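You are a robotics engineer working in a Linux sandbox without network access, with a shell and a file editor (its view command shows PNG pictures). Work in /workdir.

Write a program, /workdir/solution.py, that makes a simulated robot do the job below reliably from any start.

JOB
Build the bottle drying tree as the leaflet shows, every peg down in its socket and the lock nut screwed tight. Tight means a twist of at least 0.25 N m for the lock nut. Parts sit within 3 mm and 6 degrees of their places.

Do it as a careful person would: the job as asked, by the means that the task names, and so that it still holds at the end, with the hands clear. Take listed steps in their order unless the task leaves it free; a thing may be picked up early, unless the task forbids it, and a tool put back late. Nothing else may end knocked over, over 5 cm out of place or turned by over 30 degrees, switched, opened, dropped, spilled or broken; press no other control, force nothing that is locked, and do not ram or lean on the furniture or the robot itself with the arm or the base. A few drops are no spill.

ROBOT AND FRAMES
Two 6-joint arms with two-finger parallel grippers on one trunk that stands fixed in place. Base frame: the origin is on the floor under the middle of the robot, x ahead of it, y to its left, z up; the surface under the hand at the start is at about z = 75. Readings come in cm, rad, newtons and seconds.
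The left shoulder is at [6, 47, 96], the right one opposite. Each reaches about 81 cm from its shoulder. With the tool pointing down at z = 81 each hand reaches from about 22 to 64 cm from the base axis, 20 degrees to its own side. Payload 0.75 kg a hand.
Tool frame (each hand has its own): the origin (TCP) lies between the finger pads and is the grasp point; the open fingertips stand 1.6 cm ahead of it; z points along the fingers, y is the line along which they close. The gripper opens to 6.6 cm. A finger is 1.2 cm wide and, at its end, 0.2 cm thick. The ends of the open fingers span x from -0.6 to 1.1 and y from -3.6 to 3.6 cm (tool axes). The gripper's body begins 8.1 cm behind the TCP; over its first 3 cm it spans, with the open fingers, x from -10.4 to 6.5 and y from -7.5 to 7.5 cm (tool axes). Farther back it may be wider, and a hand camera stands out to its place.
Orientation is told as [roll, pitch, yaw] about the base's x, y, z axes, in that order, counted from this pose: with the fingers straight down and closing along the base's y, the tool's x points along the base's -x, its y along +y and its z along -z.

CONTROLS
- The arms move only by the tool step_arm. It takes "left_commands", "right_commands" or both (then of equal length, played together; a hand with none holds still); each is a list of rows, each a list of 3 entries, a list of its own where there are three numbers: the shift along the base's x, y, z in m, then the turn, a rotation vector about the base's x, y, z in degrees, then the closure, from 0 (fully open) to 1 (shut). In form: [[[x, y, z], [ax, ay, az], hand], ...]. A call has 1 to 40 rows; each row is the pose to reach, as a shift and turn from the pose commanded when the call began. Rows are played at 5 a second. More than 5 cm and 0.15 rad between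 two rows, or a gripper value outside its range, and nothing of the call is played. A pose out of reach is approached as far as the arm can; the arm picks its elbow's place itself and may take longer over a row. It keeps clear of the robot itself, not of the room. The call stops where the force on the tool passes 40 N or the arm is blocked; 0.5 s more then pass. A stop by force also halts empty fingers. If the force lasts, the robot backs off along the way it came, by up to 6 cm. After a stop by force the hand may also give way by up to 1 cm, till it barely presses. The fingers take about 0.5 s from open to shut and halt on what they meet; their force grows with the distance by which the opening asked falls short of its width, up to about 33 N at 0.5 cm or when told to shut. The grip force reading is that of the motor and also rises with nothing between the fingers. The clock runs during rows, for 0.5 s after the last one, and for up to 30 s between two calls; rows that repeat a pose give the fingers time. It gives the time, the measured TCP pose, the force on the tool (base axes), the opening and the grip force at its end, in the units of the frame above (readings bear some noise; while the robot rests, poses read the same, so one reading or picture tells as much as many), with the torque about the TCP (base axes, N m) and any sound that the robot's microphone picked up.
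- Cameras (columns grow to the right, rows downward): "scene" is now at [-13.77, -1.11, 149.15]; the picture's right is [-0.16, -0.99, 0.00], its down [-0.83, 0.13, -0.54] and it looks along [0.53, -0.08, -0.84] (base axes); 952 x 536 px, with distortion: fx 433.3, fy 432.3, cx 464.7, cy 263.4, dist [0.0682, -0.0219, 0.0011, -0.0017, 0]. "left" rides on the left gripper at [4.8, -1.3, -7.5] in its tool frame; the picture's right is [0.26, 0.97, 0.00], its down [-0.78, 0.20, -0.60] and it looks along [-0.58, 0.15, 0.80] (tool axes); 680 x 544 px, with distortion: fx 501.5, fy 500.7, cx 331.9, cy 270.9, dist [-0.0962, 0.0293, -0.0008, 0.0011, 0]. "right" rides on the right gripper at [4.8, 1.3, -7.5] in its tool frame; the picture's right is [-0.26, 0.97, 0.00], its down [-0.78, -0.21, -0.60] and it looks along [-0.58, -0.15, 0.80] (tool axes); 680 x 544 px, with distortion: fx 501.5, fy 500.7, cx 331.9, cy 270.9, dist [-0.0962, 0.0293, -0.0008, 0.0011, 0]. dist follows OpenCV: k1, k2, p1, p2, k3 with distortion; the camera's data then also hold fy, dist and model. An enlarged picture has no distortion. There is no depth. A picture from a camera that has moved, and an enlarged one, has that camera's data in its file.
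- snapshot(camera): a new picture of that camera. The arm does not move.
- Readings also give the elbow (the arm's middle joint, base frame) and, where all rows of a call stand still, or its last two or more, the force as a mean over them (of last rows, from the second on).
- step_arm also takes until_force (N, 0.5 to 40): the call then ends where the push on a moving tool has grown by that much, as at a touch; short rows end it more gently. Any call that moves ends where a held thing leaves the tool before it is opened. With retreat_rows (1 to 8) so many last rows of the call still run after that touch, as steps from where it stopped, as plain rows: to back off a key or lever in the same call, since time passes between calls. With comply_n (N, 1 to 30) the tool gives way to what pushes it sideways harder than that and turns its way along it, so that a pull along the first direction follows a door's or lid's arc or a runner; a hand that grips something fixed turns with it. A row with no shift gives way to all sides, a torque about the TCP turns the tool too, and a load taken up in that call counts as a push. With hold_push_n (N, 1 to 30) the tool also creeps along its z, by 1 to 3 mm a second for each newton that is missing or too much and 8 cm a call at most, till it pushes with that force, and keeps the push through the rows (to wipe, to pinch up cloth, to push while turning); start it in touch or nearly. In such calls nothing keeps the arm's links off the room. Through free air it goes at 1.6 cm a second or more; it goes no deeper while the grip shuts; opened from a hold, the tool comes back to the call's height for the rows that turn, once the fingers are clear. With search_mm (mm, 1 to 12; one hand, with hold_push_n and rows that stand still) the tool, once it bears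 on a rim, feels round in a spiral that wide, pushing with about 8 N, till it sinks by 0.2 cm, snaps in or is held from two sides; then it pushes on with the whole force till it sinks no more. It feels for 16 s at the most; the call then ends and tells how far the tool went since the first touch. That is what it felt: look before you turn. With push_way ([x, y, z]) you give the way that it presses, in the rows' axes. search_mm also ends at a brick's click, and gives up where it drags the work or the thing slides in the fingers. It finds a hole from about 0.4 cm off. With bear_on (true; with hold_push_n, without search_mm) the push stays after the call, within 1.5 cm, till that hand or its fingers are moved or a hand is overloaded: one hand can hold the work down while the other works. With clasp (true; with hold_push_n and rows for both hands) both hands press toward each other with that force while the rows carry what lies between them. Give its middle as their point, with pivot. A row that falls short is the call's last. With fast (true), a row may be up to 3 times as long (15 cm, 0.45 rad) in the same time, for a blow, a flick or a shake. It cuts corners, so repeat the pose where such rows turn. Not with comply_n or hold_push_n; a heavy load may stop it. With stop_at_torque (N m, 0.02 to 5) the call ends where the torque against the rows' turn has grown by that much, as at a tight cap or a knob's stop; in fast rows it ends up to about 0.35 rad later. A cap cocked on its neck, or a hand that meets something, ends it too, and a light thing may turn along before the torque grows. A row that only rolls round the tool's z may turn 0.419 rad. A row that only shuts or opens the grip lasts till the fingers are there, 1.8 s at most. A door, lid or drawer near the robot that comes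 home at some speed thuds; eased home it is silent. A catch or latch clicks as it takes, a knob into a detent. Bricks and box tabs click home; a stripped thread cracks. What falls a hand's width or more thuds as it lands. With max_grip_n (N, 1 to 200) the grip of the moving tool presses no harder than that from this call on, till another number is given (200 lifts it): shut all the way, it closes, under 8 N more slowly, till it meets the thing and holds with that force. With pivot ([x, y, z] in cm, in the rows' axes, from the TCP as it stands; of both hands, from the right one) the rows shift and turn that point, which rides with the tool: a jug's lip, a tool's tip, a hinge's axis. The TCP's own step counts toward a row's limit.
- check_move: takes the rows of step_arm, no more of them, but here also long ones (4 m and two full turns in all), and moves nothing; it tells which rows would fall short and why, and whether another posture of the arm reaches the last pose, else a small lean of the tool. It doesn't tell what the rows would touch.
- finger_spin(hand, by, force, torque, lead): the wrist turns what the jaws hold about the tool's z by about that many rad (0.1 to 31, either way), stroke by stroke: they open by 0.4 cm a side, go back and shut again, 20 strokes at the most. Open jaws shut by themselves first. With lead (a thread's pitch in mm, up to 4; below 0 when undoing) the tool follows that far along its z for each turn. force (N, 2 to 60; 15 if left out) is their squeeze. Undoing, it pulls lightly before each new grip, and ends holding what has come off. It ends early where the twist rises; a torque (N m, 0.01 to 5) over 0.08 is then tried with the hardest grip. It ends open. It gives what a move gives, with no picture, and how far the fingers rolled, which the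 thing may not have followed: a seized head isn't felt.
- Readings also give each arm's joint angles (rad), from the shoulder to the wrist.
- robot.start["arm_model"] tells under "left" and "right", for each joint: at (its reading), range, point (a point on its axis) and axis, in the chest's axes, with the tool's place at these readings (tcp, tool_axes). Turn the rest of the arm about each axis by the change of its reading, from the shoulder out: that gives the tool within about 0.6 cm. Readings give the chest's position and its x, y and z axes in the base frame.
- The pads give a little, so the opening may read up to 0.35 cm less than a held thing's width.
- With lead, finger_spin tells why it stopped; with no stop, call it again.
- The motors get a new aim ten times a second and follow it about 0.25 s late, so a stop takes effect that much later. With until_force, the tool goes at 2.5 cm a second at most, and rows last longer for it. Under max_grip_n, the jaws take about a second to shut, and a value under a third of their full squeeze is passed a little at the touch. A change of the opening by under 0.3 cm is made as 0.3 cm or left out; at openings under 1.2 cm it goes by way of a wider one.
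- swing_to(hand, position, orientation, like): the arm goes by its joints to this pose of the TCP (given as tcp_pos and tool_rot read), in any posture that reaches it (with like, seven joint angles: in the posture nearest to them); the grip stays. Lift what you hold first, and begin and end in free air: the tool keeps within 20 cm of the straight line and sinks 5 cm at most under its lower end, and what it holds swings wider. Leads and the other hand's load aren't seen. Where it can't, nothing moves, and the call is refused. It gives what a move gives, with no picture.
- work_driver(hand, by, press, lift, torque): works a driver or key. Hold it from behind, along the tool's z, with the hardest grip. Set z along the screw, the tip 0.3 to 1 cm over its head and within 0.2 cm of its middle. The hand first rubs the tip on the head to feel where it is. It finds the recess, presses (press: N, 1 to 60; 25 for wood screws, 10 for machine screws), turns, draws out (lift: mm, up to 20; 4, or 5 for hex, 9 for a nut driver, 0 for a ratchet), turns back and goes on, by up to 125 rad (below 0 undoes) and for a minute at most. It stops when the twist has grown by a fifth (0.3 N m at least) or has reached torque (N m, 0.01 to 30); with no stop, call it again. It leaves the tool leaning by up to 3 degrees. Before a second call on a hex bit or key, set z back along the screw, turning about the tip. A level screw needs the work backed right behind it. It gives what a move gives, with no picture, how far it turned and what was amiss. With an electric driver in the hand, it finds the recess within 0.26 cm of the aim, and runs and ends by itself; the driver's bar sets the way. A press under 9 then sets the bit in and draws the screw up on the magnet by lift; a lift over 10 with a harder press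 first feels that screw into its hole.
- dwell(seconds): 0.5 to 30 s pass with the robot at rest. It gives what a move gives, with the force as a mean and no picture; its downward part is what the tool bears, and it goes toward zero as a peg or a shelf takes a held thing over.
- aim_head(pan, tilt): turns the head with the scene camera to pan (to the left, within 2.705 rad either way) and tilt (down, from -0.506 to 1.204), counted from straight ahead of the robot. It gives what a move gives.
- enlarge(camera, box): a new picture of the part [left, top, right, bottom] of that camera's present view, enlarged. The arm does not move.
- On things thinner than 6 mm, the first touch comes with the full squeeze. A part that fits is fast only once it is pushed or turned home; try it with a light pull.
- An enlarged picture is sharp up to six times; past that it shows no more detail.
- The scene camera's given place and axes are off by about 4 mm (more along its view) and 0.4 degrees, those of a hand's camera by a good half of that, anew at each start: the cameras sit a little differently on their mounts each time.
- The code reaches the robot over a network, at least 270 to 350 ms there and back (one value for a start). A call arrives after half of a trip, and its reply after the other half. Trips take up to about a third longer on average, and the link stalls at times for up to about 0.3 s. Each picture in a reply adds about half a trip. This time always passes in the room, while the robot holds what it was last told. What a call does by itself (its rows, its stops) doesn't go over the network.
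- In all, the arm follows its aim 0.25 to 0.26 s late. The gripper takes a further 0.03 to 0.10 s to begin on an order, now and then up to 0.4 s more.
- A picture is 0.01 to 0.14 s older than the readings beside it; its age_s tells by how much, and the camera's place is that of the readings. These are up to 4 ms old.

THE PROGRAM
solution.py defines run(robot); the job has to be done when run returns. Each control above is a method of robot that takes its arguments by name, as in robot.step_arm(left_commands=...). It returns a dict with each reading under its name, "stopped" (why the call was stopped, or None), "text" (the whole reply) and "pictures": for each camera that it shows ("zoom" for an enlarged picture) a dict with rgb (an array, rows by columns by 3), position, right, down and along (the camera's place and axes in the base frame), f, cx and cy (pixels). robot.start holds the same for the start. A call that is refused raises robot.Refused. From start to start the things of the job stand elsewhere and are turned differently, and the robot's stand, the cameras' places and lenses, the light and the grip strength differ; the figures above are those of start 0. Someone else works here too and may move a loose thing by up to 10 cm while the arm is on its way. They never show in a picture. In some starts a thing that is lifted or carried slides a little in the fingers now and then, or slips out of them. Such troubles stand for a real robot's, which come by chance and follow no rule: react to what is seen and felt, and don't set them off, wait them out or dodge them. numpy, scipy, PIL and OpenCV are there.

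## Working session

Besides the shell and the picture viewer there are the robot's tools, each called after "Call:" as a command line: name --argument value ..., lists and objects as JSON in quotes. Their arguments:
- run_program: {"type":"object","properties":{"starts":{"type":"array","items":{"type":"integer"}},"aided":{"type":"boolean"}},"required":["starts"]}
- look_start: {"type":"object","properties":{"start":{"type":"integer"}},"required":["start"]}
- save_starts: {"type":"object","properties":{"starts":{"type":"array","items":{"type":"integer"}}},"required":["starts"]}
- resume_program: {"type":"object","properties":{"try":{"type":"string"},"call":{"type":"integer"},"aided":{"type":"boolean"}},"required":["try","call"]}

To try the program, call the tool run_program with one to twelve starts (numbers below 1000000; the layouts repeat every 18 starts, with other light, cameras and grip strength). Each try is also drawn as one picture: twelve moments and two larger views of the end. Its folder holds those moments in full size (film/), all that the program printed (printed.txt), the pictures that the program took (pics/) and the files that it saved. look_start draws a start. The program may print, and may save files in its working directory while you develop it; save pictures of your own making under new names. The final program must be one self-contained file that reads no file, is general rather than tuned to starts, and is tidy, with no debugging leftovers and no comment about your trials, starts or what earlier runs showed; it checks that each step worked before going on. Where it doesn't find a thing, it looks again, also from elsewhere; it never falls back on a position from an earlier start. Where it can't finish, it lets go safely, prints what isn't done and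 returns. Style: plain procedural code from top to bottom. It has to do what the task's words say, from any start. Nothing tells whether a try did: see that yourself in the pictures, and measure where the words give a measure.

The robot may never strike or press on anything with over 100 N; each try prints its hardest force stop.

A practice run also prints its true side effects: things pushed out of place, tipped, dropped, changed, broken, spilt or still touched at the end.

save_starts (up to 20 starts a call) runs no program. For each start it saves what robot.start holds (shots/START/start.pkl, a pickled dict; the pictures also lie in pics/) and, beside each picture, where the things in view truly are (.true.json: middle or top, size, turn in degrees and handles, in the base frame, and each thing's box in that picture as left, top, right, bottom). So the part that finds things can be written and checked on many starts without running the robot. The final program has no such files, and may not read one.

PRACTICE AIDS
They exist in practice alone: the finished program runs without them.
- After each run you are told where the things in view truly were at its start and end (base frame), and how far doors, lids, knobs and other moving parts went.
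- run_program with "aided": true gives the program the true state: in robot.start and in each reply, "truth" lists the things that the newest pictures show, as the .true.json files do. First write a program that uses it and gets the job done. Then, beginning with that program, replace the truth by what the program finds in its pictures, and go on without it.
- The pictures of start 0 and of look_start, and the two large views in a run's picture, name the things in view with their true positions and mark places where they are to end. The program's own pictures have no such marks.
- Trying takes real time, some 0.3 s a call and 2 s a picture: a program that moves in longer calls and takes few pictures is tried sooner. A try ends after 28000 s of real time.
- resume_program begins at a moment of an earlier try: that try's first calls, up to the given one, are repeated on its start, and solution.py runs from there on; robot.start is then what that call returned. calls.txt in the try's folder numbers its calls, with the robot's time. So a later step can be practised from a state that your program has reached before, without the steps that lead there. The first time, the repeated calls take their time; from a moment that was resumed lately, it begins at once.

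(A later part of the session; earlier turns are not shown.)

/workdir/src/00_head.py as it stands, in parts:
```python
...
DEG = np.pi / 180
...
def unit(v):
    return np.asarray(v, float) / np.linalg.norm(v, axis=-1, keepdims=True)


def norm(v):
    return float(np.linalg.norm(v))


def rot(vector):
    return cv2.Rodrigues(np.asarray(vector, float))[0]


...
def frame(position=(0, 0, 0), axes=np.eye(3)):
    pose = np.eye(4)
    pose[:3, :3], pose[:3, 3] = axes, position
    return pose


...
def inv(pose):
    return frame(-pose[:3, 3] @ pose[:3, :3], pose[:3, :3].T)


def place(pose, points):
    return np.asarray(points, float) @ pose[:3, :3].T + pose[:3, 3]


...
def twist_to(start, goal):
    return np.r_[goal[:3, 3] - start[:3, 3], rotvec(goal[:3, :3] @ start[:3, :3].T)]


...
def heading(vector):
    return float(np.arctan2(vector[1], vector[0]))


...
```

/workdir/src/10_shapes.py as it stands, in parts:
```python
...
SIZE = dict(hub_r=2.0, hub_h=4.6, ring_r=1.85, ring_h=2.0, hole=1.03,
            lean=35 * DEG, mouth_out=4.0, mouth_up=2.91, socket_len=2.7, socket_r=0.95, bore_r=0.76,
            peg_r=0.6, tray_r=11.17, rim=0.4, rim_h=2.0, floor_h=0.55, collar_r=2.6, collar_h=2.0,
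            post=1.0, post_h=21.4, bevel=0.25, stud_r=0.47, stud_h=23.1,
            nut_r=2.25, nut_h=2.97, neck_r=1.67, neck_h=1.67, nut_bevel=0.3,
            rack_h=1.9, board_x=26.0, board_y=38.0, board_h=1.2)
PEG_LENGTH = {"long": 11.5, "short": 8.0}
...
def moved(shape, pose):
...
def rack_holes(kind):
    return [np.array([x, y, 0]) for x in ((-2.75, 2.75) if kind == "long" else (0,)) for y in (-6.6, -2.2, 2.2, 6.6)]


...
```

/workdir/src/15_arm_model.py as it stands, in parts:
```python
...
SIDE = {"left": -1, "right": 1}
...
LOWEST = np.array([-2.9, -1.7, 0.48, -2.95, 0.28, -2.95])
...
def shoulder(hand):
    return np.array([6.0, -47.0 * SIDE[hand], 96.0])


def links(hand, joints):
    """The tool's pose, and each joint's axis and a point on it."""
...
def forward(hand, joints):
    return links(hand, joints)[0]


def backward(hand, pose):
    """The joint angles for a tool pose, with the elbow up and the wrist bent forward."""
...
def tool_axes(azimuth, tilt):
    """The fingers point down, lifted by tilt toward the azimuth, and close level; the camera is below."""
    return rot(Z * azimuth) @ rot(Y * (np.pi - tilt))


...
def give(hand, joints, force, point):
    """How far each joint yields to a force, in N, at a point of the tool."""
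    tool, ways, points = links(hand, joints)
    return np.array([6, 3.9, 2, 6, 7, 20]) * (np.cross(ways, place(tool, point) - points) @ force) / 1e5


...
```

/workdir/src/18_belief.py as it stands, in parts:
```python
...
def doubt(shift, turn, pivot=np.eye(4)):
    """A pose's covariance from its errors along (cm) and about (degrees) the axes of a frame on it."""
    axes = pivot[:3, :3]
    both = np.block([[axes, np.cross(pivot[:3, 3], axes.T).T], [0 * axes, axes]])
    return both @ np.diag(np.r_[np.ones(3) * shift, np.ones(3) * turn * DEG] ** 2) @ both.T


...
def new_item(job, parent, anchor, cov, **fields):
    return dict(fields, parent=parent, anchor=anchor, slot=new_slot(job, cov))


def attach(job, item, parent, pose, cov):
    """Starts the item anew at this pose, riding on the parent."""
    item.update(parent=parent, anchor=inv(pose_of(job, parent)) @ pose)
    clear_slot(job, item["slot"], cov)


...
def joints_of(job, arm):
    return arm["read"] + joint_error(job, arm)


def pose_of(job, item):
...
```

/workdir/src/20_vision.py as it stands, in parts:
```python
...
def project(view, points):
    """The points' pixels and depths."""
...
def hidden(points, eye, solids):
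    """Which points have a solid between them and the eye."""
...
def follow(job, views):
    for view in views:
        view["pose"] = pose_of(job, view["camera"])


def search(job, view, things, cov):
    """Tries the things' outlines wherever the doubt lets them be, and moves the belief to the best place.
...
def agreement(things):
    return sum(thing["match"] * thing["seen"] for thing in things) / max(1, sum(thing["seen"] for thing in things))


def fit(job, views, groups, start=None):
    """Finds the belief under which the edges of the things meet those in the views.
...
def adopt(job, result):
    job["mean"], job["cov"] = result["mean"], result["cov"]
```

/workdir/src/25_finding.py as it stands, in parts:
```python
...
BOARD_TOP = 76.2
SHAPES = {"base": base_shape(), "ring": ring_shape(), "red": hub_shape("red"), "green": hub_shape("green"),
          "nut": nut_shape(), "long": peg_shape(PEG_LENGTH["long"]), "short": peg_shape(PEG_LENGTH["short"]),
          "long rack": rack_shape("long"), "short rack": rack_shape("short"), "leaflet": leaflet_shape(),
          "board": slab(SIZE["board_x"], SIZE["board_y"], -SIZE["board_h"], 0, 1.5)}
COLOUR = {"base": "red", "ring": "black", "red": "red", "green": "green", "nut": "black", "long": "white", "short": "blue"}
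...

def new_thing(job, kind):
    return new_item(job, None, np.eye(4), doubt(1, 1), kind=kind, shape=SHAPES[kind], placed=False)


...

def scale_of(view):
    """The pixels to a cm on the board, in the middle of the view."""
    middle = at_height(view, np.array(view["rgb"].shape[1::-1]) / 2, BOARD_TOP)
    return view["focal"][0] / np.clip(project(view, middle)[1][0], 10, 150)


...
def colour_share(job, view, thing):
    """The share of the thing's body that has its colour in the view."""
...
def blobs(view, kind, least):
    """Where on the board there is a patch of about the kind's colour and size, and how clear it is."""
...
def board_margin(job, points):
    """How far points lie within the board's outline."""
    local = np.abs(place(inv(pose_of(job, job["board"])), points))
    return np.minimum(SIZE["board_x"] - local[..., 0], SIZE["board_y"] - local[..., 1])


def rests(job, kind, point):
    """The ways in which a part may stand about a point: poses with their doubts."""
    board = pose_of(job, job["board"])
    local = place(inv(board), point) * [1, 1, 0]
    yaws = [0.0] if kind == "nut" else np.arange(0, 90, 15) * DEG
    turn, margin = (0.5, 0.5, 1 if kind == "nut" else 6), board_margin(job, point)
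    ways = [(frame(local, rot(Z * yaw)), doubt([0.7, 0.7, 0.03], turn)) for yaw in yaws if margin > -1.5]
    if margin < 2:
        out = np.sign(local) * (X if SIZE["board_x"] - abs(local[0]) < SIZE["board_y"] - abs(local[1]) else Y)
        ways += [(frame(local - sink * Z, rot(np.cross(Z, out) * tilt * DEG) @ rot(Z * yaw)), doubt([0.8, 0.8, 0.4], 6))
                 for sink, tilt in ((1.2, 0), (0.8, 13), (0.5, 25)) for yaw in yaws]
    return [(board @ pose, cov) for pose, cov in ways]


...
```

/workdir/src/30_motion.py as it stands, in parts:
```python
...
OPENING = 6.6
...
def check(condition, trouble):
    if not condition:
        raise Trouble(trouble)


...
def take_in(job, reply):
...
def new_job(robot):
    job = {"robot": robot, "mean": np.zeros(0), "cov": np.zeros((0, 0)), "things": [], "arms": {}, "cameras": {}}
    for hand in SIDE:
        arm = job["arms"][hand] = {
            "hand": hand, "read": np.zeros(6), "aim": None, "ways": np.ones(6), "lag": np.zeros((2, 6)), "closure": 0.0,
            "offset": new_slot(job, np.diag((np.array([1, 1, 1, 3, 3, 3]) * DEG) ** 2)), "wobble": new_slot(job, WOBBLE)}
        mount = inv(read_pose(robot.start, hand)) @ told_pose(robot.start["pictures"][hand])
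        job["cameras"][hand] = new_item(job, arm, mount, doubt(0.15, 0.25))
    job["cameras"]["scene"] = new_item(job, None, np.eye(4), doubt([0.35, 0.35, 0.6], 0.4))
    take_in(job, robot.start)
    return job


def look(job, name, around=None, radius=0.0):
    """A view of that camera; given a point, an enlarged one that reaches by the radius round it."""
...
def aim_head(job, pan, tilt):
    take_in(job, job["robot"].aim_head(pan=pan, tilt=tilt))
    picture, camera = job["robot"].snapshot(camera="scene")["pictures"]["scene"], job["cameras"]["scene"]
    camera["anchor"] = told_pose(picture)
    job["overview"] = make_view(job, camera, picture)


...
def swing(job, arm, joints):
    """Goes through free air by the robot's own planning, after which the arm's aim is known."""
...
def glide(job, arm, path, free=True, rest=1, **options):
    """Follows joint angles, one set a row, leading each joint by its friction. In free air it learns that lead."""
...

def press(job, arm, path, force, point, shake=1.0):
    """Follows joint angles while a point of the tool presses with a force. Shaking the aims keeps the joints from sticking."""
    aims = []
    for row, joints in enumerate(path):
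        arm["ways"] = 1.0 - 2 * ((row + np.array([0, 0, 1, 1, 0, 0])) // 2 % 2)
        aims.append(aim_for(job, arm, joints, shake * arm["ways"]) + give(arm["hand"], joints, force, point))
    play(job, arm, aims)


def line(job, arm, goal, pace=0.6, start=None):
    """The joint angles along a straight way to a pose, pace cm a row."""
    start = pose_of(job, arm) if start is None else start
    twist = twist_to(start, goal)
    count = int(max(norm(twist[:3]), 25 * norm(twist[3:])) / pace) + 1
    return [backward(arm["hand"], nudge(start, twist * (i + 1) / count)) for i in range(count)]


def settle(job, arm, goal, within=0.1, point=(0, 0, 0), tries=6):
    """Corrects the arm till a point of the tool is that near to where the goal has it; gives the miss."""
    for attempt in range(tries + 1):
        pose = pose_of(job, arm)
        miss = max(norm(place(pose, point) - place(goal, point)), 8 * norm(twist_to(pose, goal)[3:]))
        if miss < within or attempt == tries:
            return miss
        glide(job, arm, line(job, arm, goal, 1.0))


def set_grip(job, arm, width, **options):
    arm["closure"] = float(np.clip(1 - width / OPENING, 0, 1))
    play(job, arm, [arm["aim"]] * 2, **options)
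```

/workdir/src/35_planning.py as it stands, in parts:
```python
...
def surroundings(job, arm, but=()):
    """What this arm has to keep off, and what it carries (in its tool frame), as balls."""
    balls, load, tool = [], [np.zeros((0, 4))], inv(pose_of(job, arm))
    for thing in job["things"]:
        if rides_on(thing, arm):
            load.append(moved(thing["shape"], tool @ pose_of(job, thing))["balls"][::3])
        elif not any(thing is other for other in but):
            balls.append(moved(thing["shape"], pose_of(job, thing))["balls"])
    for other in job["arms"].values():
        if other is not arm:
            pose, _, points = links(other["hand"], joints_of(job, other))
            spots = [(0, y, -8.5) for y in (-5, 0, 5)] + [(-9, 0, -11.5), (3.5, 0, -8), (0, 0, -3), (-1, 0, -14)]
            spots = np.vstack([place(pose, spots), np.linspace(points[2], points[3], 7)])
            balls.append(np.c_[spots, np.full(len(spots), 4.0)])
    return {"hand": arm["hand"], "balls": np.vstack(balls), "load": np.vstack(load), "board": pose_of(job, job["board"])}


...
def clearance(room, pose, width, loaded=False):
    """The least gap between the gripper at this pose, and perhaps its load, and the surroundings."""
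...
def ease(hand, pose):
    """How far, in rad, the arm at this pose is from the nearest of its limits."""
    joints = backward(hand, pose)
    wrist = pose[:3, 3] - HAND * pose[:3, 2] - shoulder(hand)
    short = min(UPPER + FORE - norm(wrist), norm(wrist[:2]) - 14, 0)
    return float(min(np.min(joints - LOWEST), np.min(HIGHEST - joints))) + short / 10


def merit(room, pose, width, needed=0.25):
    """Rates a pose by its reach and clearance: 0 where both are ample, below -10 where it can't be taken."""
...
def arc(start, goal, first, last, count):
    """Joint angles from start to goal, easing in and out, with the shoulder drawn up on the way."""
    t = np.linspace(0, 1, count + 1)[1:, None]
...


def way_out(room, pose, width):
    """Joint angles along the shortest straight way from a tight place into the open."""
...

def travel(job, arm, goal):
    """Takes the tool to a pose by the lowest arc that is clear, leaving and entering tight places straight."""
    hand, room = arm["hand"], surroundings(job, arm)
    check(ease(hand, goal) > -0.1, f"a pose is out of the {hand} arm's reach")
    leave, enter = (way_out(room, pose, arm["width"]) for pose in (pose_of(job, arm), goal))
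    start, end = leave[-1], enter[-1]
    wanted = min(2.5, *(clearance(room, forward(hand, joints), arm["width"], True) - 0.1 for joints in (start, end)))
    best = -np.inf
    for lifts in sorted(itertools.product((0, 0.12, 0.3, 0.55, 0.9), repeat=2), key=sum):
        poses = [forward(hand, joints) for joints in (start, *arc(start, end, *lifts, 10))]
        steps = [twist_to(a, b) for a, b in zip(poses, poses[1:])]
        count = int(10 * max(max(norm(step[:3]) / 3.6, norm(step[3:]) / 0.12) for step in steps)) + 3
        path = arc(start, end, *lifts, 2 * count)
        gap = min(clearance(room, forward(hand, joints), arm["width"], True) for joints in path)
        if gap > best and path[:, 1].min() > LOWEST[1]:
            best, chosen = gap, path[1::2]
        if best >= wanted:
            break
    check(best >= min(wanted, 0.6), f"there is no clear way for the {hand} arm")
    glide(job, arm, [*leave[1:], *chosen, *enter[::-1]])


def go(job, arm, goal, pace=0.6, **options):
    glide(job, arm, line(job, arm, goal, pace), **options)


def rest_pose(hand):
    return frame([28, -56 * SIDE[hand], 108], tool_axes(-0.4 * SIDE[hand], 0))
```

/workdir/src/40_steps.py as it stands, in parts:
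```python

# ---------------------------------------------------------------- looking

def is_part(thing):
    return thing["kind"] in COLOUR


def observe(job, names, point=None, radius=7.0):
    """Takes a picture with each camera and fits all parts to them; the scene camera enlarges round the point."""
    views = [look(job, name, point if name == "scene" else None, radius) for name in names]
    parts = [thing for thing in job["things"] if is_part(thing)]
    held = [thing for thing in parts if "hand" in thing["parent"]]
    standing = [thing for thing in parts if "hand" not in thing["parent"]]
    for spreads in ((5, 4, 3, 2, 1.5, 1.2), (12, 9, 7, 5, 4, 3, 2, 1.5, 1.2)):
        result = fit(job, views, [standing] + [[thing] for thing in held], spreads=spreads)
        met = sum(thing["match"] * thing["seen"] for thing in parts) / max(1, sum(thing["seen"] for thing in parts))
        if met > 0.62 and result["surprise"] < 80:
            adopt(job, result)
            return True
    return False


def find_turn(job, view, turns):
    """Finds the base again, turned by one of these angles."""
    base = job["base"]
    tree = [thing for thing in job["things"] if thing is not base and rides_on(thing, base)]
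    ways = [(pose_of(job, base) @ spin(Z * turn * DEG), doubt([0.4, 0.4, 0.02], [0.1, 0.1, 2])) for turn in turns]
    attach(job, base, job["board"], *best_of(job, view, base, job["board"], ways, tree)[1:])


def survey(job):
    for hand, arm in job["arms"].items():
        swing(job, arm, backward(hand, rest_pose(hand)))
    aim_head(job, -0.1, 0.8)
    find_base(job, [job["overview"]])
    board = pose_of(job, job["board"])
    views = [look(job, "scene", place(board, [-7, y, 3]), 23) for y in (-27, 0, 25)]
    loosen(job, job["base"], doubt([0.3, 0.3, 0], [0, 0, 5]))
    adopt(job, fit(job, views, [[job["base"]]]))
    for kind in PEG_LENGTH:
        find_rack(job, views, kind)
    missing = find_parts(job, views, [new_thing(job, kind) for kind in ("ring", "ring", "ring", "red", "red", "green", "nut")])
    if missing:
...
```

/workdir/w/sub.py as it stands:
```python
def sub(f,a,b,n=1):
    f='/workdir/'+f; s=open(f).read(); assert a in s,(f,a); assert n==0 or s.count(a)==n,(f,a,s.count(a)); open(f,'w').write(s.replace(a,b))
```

```bash
cd /workdir; python3 - <<'E'
s=open('src/25_finding.py').read()
head=s[:s.index('def new_thing')]
mid=s[s.index('def scale_of'):s.index('def rests')]
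new=head+'''def is_part(thing):
    return thing["kind"] in COLOUR


def rides_on(item, other):
    return item is not None and (item is other or rides_on(item.get("parent"), other))


def group_of(job, thing):
    """The thing and all that rides on it."""
    return [other for other in job["all"] if rides_on(other, thing) and not other["lost"]]


def set_lost(job, thing, lost):
    """Keeps the list of the things whose places are known."""
    thing["lost"] = lost
    missing = [other for other in job["all"] if other["lost"]]
    job["things"] = [other for other in job["all"] if not any(rides_on(other, gone) for gone in missing)]


def new_thing(job, kind, parent=None, anchor=np.eye(4), cov=doubt(1, 1), lost=True):
    thing = new_item(job, parent, anchor, cov, kind=kind, shape=SHAPES[kind], placed=False, lost=lost, haunts=[])
    job["all"].append(thing)
    return thing


def new_things(job):
    job["board"] = new_thing(job, "board", None, frame(BOARD_TOP * Z), doubt([0.01, 0.01, 0.3], 0.05))
    for kind in ("base", "leaflet", "nut"):
        job[kind] = new_thing(job, kind)
    for kind in ("ring", "ring", "ring", "red", "red", "green"):
        new_thing(job, kind)
    for kind in PEG_LENGTH:
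        rack = new_thing(job, kind + " rack")
        for hole in rack_holes(kind):
            new_thing(job, kind, rack, frame(hole), doubt(0.03, [0.4, 0.4, 0.01]), False)


'''+mid+'''def rests(job, thing, point):
    """The ways in which a thing may stand about a point: poses with their doubts."""
    board, kind, riders = pose_of(job, job["board"]), thing["kind"], [one for one in job["all"] if one["parent"] is thing]
    local = place(inv(board), point) * [1, 1, 0]
    if kind == "base":
        yaws = np.arange(0, 360 if riders else 90, 15) * DEG
        return [(board @ frame(local, rot(Z * yaw)), doubt([1.5, 1.5, 0.02], [0.1, 0.1, 6])) for yaw in yaws]
    if "rack" in kind:
        middle = frame(-np.mean([peg["anchor"][:3, 3] for peg in riders], axis=0))
        return [(board @ frame(local, rot(Z * yaw * DEG)) @ middle, doubt([2.5, 3, 0.02], [0.1, 0.1, 3])) for yaw in range(0, 360, 10)]
    yaws = [0.0] if kind == "nut" else np.arange(0, 90, 15) * DEG
    turn, margin = (0.5, 0.5, 1 if kind == "nut" else 6), board_margin(job, point)
    ways = [(frame(local, rot(Z * yaw)), doubt([0.7, 0.7, 0.03], turn)) for yaw in yaws if margin > -1.5]
    if margin < 2:
        out = np.sign(local) * (X if SIZE["board_x"] - abs(local[0]) < SIZE["board_y"] - abs(local[1]) else Y)
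        ways += [(frame(local - sink * Z, rot(np.cross(Z, out) * tilt * DEG) @ rot(Z * yaw)), doubt([0.8, 0.8, 0.4], 6))
                 for sink, tilt in ((1.2, 0), (0.8, 13), (0.5, 25)) for yaw in yaws]
    return [(board @ pose, cov) for pose, cov in ways]


def judge(job, view, group):
    """How well the edges and colours of a fitted group agree with the view, less for a part sunk into the board."""
    parts = [thing for thing in group if is_part(thing) and thing["seen"] > 0]
    if not parts:
        return agreement(group) * (not any(map(is_part, group)))
    seen = [part["seen"] for part in parts]
    colour = np.average([colour_share(job, view, part) for part in parts], weights=seen)
    balls = moved(group[0]["shape"], pose_of(job, group[0]))["balls"]
    sunk = np.minimum(pose_of(job, job["board"])[2, 3] - balls[:, 2], board_margin(job, balls[:, :3])) + balls[:, 3]
    return agreement(parts) * min(1, 0.3 + colour) * (sum(seen) > 100) - 0.4 * max(0, sunk.max() - 0.3)


def best_of(job, view, thing, parent, ways, tries=3):
    """The best of some poses for a lost thing, fitted to the view: its score, the pose to begin from and its doubt."""
    attach(job, thing, parent, *ways[0])
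    set_lost(job, thing, False)
    group, tried, fitted = group_of(job, thing), [], []
    for pose, cov in ways:
        attach(job, thing, parent, pose, cov)
        mean = job["mean"].copy()
        follow(job, [view])
        tried.append((search(job, view, group, job["cov"])[0], len(tried), pose_of(job, thing), cov))
        job["mean"] = mean
    for _, _, pose, cov in sorted(tried, reverse=True)[:tries]:
        attach(job, thing, parent, pose, cov)
        result, mean = fit(job, [view], [group]), job["mean"]
        job["mean"] = result["mean"]
        fitted.append((judge(job, view, group) - 0.003 * result["surprise"], len(fitted), pose_of(job, thing), cov))
        job["mean"] = mean
    set_lost(job, thing, True)
    score, _, pose, cov = max(fitted)
    return score, pose, cov


def fix(job, views, thing, parent, pose, cov):
    attach(job, thing, parent, pose, cov)
    set_lost(job, thing, False)
    adopt(job, fit(job, views, [group_of(job, thing)]))


def view_of(views, point):
    """The view that has the point farthest within its borders."""
    def room(view):
        pixel = project(view, point)[0][0]
        return min(*pixel, *(np.array(view["rgb"].shape[1::-1]) - pixel))
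    return max(views, key=room)


def spots(views, kind):
    """The patches of all views, the clearest first."""
    points, least = [], {"base": 0.3, "long": 0.04, "short": 0.04}.get(kind, 0.2)
    for _, point in sorted((blob for view in views for blob in blobs(view, kind, least)), key=lambda blob: -blob[0]):
        if all(norm(point - other) > 1.5 for other in points):
            points.append(point)
    return points


def taken(job, point, room):
    """Whether a point of the board lies under a known part, or behind the leaflet."""
    leaflet = moved(SHAPES["leaflet"], pose_of(job, job["leaflet"]))["solids"]
    if not job["leaflet"]["lost"] and hidden((point + 2 * Z)[None], job["overview"]["pose"][:3, 3], leaflet)[0]:
        return True
    return any(norm(point[:2] - pose_of(job, thing)[:2, 3]) < room + {"base": 10, "red": 2.5, "green": 2.5}.get(thing["kind"], 1)
               for thing in job["things"] if is_part(thing))


def find_at_haunts(job, views, thing):
    """Looks for a lost thing where it was last, and for one that slipped, where it came from or was going."""
    for parent, local, placed in thing["haunts"]:
        if any(parent is other for other in job["things"]):
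            pose = pose_of(job, parent) @ local
            score, pose, cov = best_of(job, view_of(views, pose[:3, 3]), thing, parent, [(pose, doubt([0.3, 0.3, 0.1], [1, 1, 3]))])
            if score > 0.6:
                fix(job, views, thing, parent, pose, cov)
                thing["placed"] = placed
                return


def find_at_patches(job, views, things, enough):
    """Looks for lost things among the patches of their colours."""
    finds = []
    for kind, thing in {thing["kind"]: thing for thing in things}.items():
        wanted = sum(other["kind"] == kind for other in things)
        for point in spots(views, kind.split()[0]):
            on_table = job["board"]["lost"] or max(board_margin(job, point + side * Y) for side in (-10, 0, 10)) > -2.5
            if on_table and not taken(job, point, 1) and sum(find[0] > 0.75 and find[3] == kind for find in finds) < wanted:
                finds.append((*best_of(job, view_of(views, point), thing, job["board"], rests(job, thing, point)), kind))
    for score, pose, cov, kind in sorted(finds, key=lambda find: -find[0]):
        thing = next((thing for thing in things if thing["lost"] and thing["kind"] == kind), None)
        if thing is not None and score > enough and not taken(job, pose[:3, 3], 1.5):
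            fix(job, views, thing, job["board"], pose, cov)


def missing(job):
    """The lost things that are needed."""
    return [thing for thing in job["all"] if thing["lost"] and (is_part(thing) or any(one["parent"] is thing for one in job["all"]))]


def find_lost(job, views, enough):
    for kinds in (["base"], ["long rack"], ["short rack"], COLOUR):
        for thing in missing(job):
            if thing["kind"] in kinds:
                find_at_haunts(job, views, thing)
        find_at_patches(job, views, [thing for thing in missing(job) if thing["kind"] in kinds], enough)


def find_board(job):
    """Finds the board under the base, and the leaflet behind it."""
    view, base, board, stand = job["overview"], job["base"], job["board"], pose_of(job, job["base"])
    set_lost(job, base, True)
    ways = [(frame([*stand[:2, 3], BOARD_TOP], rot(Z * yaw * DEG)) @ frame([ahead, 0, 0]), doubt([0.8, 1.5, 0.3], [0.05, 0.05, 2]))
            for yaw in (-8, -4, 0, 4, 8) for ahead in range(1, 14, 2)]
    fix(job, [view], board, None, *best_of(job, view, board, None, ways, 10)[1:])
    ways = [(pose_of(job, board) @ frame([6.5, 0, 0], rot(Z * yaw * DEG)), doubt([2, 3, 0.1], [0.1, 2, 3])) for yaw in (-8, 0, 8)]
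    fix(job, [view], job["leaflet"], board, *best_of(job, view, job["leaflet"], board, ways)[1:])
'''
open('src/25_finding.py','w').write(new)
E
```

```text
(no output)
```

```bash
cd /workdir; python3 - <<'E'
exec(open('w/sub.py').read())
sub('src/30_motion.py','"things": [], "arms"','"all": [], "things": [], "arms"')
sub('src/30_motion.py','''    take_in(job, robot.start)
    return job''','''    take_in(job, robot.start)
    new_things(job)
    return job''')
s=open('src/30_motion.py').read()
i=s.index('def press(job'); j=s.index('def line(job')
s=s[:i]+s[j:]
s=s.replace('''def settle(job''','''def go(job, arm, goal, pace=0.6, **options):
    glide(job, arm, line(job, arm, goal, pace), **options)


def bear(job, arm, poses, forces, point, **options):
    """Follows tool poses, one a row, while a point of the tool exerts a force (N, along the base's axes)."""
    path = [backward(arm["hand"], pose) for pose in poses]
    forces = np.broadcast_to(forces, (len(path), 3))
    glide(job, arm, [joints + give(arm["hand"], joints, force, point) for joints, force in zip(path, forces)], False, **options)


def settle(job''')
open('src/30_motion.py','w').write(s)
sub('src/35_planning.py','''def rides_on(item, other):
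    return item is not None and (item is other or rides_on(item.get("parent"), other))


''','''def other_arm(job, arm):
    return job["arms"]["left" if arm["hand"] == "right" else "right"]


''')
sub('src/35_planning.py','''    for other in job["arms"].values():
        if other is not arm:
            pose, _, points = links(other["hand"], joints_of(job, other))
            spots = [(0, y, -8.5) for y in (-5, 0, 5)] + [(-9, 0, -11.5), (3.5, 0, -8), (0, 0, -3), (-1, 0, -14)]
            spots = np.vstack([place(pose, spots), np.linspace(points[2], points[3], 7)])
            balls.append(np.c_[spots, np.full(len(spots), 4.0)])
''','''    other = other_arm(job, arm)
    pose, _, points = links(other["hand"], joints_of(job, other))
    knobs = [(0, y, -8.5) for y in (-5, 0, 5)] + [(-9, 0, -11.5), (3.5, 0, -8), (0, 0, -3), (-1, 0, -14)]
    knobs = np.vstack([place(pose, knobs), np.linspace(points[2], points[3], 7)])
    balls.append(np.c_[knobs, np.full(len(knobs), 4.0)])
''')
s=open('src/35_planning.py').read()
i=s.index('def travel(job')
s=s[:i]+'''def route(room, begin, goal, width):
    """Joint angles along the lowest arc that is clear, leaving and entering tight places straight; None if there is none."""
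    hand = room["hand"]
    leave, enter = (way_out(room, pose, width) for pose in (begin, goal))
    start, end = leave[-1], enter[-1]
    wanted = min(2.5, *(clearance(room, forward(hand, joints), width, True) - 0.1 for joints in (start, end)))
    best, chosen = min(wanted, 0.6), None
    for lifts in sorted(itertools.product((0, 0.12, 0.3, 0.55, 0.9), repeat=2), key=sum):
        poses = [forward(hand, joints) for joints in (start, *arc(start, end, *lifts, 10))]
        steps = [twist_to(a, b) for a, b in zip(poses, poses[1:])]
        count = int(10 * max(max(norm(step[:3]) / 3.6, norm(step[3:]) / 0.12) for step in steps)) + 3
        path = arc(start, end, *lifts, 2 * count)
        gap = min(clearance(room, forward(hand, joints), width, True) for joints in path)
        if gap >= best and path[:, 1].min() > LOWEST[1]:
            best, chosen = gap, [*leave[1:], *path[1::2], *enter[::-1]]
            if gap >= wanted:
                break
    return chosen


def rest_pose(hand):
    return frame([28, -56 * SIDE[hand], 108], tool_axes(-0.4 * SIDE[hand], 0))


def travel(job, arm, goal, may_ask=True):
    """Takes the tool to a pose by a clear way; if need be, the other arm makes room first."""
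    check(ease(arm["hand"], goal) > -0.1, f"a pose is out of the {arm['hand']} arm's reach")
    other, room = other_arm(job, arm), surroundings(job, arm)
    path = route(room, pose_of(job, arm), goal, arm["width"])
    crowded = norm(pose_of(job, other)[:3, 3] - goal[:3, 3]) < 12
    if may_ask and (path is None or crowded):
        travel(job, other, rest_pose(other["hand"]), False)
        return travel(job, arm, goal, False)
    check(path is not None, f"there is no clear way for the {arm['hand']} arm")
    glide(job, arm, path)
'''
open('src/35_planning.py','w').write(s)

open('src/40_steps.py','w').write('''

# ---------------------------------------------------------------- looking

def observe(job, names, needed=(), around=None, radius=7.0, enough=0.58):
    """Takes a picture with each camera and fits all parts to them; the scene camera enlarges round a point.

    Tells whether the pictures agree with the belief, and show the needed things."""
    views = [look(job, name, around if name == "scene" else None, radius) for name in names]
    parts = [thing for thing in job["things"] if is_part(thing)]
    held = [[part] for part in parts if "hand" in part["parent"]]
    groups = [[part for part in parts if "hand" not in part["parent"]], *held]
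    result = None
    for wanted in (0.74, 0.68, enough):
        result = fit(job, views, groups, result and result["mean"])
        if agreement(parts) > max(wanted, enough) and result["surprise"] < 80 and all(one["match"] > 0.5 for one in needed):
            adopt(job, result)
            return True
    return False


def gaze(job, arm, point, azimuth, tilt, distance):
    """The tool pose that puts a point into the open part of the hand camera's view."""
    axes = tool_axes(azimuth, tilt)
    lens = job["cameras"][arm["hand"]]["anchor"][:3, 3]
    return frame(point - axes @ (lens + distance * unit([-0.5, -0.1 * SIDE[arm["hand"]], 0.86])), axes)


def watch(job, arm, point, distance=26, slant=30):
    """Sets a hand where its camera has the point in view, at about that tilt of the tool in degrees."""
    room, toward = surroundings(job, arm), heading(point - shoulder(arm["hand"]))
    goals = [(merit(room, pose, OPENING, 2.5) - abs(turn) / 100 - abs(tilt - slant) / 100 - extra / 10, tilt, turn, extra, pose)
             for tilt in range(-10, 46, 10) for turn in (-25, 0, 25) for extra in (0, 6)
             for pose in [gaze(job, arm, point, toward + turn * DEG, tilt * DEG, distance + extra)]]
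    if max(goals)[0] > -10 and norm(twist_to(pose_of(job, arm), max(goals)[-1])) > 2:
        travel(job, arm, max(goals)[-1], False)
    if arm["closure"] and held_by(job, arm) is None:
        set_grip(job, arm, OPENING)


def held_by(job, arm):
    return next((thing for thing in job["things"] if thing["parent"] is arm), None)


def rest(job):
    for hand, arm in job["arms"].items():
        if norm(twist_to(pose_of(job, arm), rest_pose(hand))) > 2:
            travel(job, arm, rest_pose(hand))


def hunt(job, with_hands=True):
    """Looks for all lost things: over the whole board, then closer, then with the hands' cameras."""
    board = pose_of(job, job["board"])
    wide = [look(job, "scene", place(board, [-7, y, 3]), 23) for y in (-27, 0, 25)]
    find_lost(job, wide, 0.6)
    if missing(job):
        find_lost(job, [look(job, "scene", place(board, [x, y, 2]), 13) for x in (-19, 0) for y in (-34, -12, 12, 34)], 0.55)
    for y, x in itertools.product((-26, -8, 8, 26), (-17, 0)):
        if missing(job) and with_hands:
            arm = job["arms"]["left" if y > 0 else "right"]
            rest(job)
            watch(job, arm, place(board, [x, y, 0]), 34, -10)
            find_lost(job, [look(job, arm["hand"])], 0.55)


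def survey(job):
    """Clears the view and finds the board with the things on it."""
    for hand, arm in job["arms"].items():
        swing(job, arm, backward(hand, rest_pose(hand)))
    for pan, tilt in ((-0.1, 0.8), (0.1, 0.7), (-0.3, 0.7), (0, 0.95)):
        aim_head(job, pan, tilt)
        find_at_patches(job, [job["overview"]], [job["base"]], 0.4)
        if not job["base"]["lost"]:
            find_board(job)
            hunt(job, False)
            break
    check(not job["base"]["lost"], "the base is not found")


def calibrate(job, arm):
    """Learns the arm's joint errors from three views of the base in different postures."""
    point = pose_of(job, job["base"])[:3, 3] + 9 * Z
    toward, views = heading(point - shoulder(arm["hand"])), 0
    for turn, tilt in ((0, 15), (-28, 25), (28, 25), (0, 35), (-14, 10), (14, 10)):
        goal = gaze(job, arm, point, toward + turn * DEG, tilt * DEG, 36)
        if views < 3 and merit(surroundings(job, arm), goal, OPENING, 3) > -10:
            travel(job, arm, goal)
            views += observe(job, [arm["hand"]], [job["base"]], enough=0.66)
    travel(job, arm, rest_pose(arm["hand"]))
    check(views >= 2, f"the {arm['hand']} camera does not find the base")
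    arm["calibrated"] = True
''')
E
sed -i 's/"closure": 0.0,/"closure": 0.0,\n            "calibrated": False,/' src/30_motion.py; sed -n 36,50p src/30_motion.py
```

```text
    job = {"robot": robot, "mean": np.zeros(0), "cov": np.zeros((0, 0)), "all": [], "things": [], "arms": {}, "cameras": {}}
    for hand in SIDE:
        arm = job["arms"][hand] = {
            "hand": hand, "read": np.zeros(6), "aim": None, "ways": np.ones(6), "lag": np.zeros((2, 6)), "closure": 0.0,
            "calibrated": False,
            "offset": new_slot(job, np.diag((np.array([1, 1, 1, 3, 3, 3]) * DEG) ** 2)), "wobble": new_slot(job, WOBBLE)}
        mount = inv(read_pose(robot.start, hand)) @ told_pose(robot.start["pictures"][hand])
        job["cameras"][hand] = new_item(job, arm, mount, doubt(0.15, 0.25))
    job["cameras"]["scene"] = new_item(job, None, np.eye(4), doubt([0.35, 0.35, 0.6], 0.4))
    take_in(job, robot.start)
    new_things(job)
    return job


def look(job, name, around=None, radius=0.0):
```

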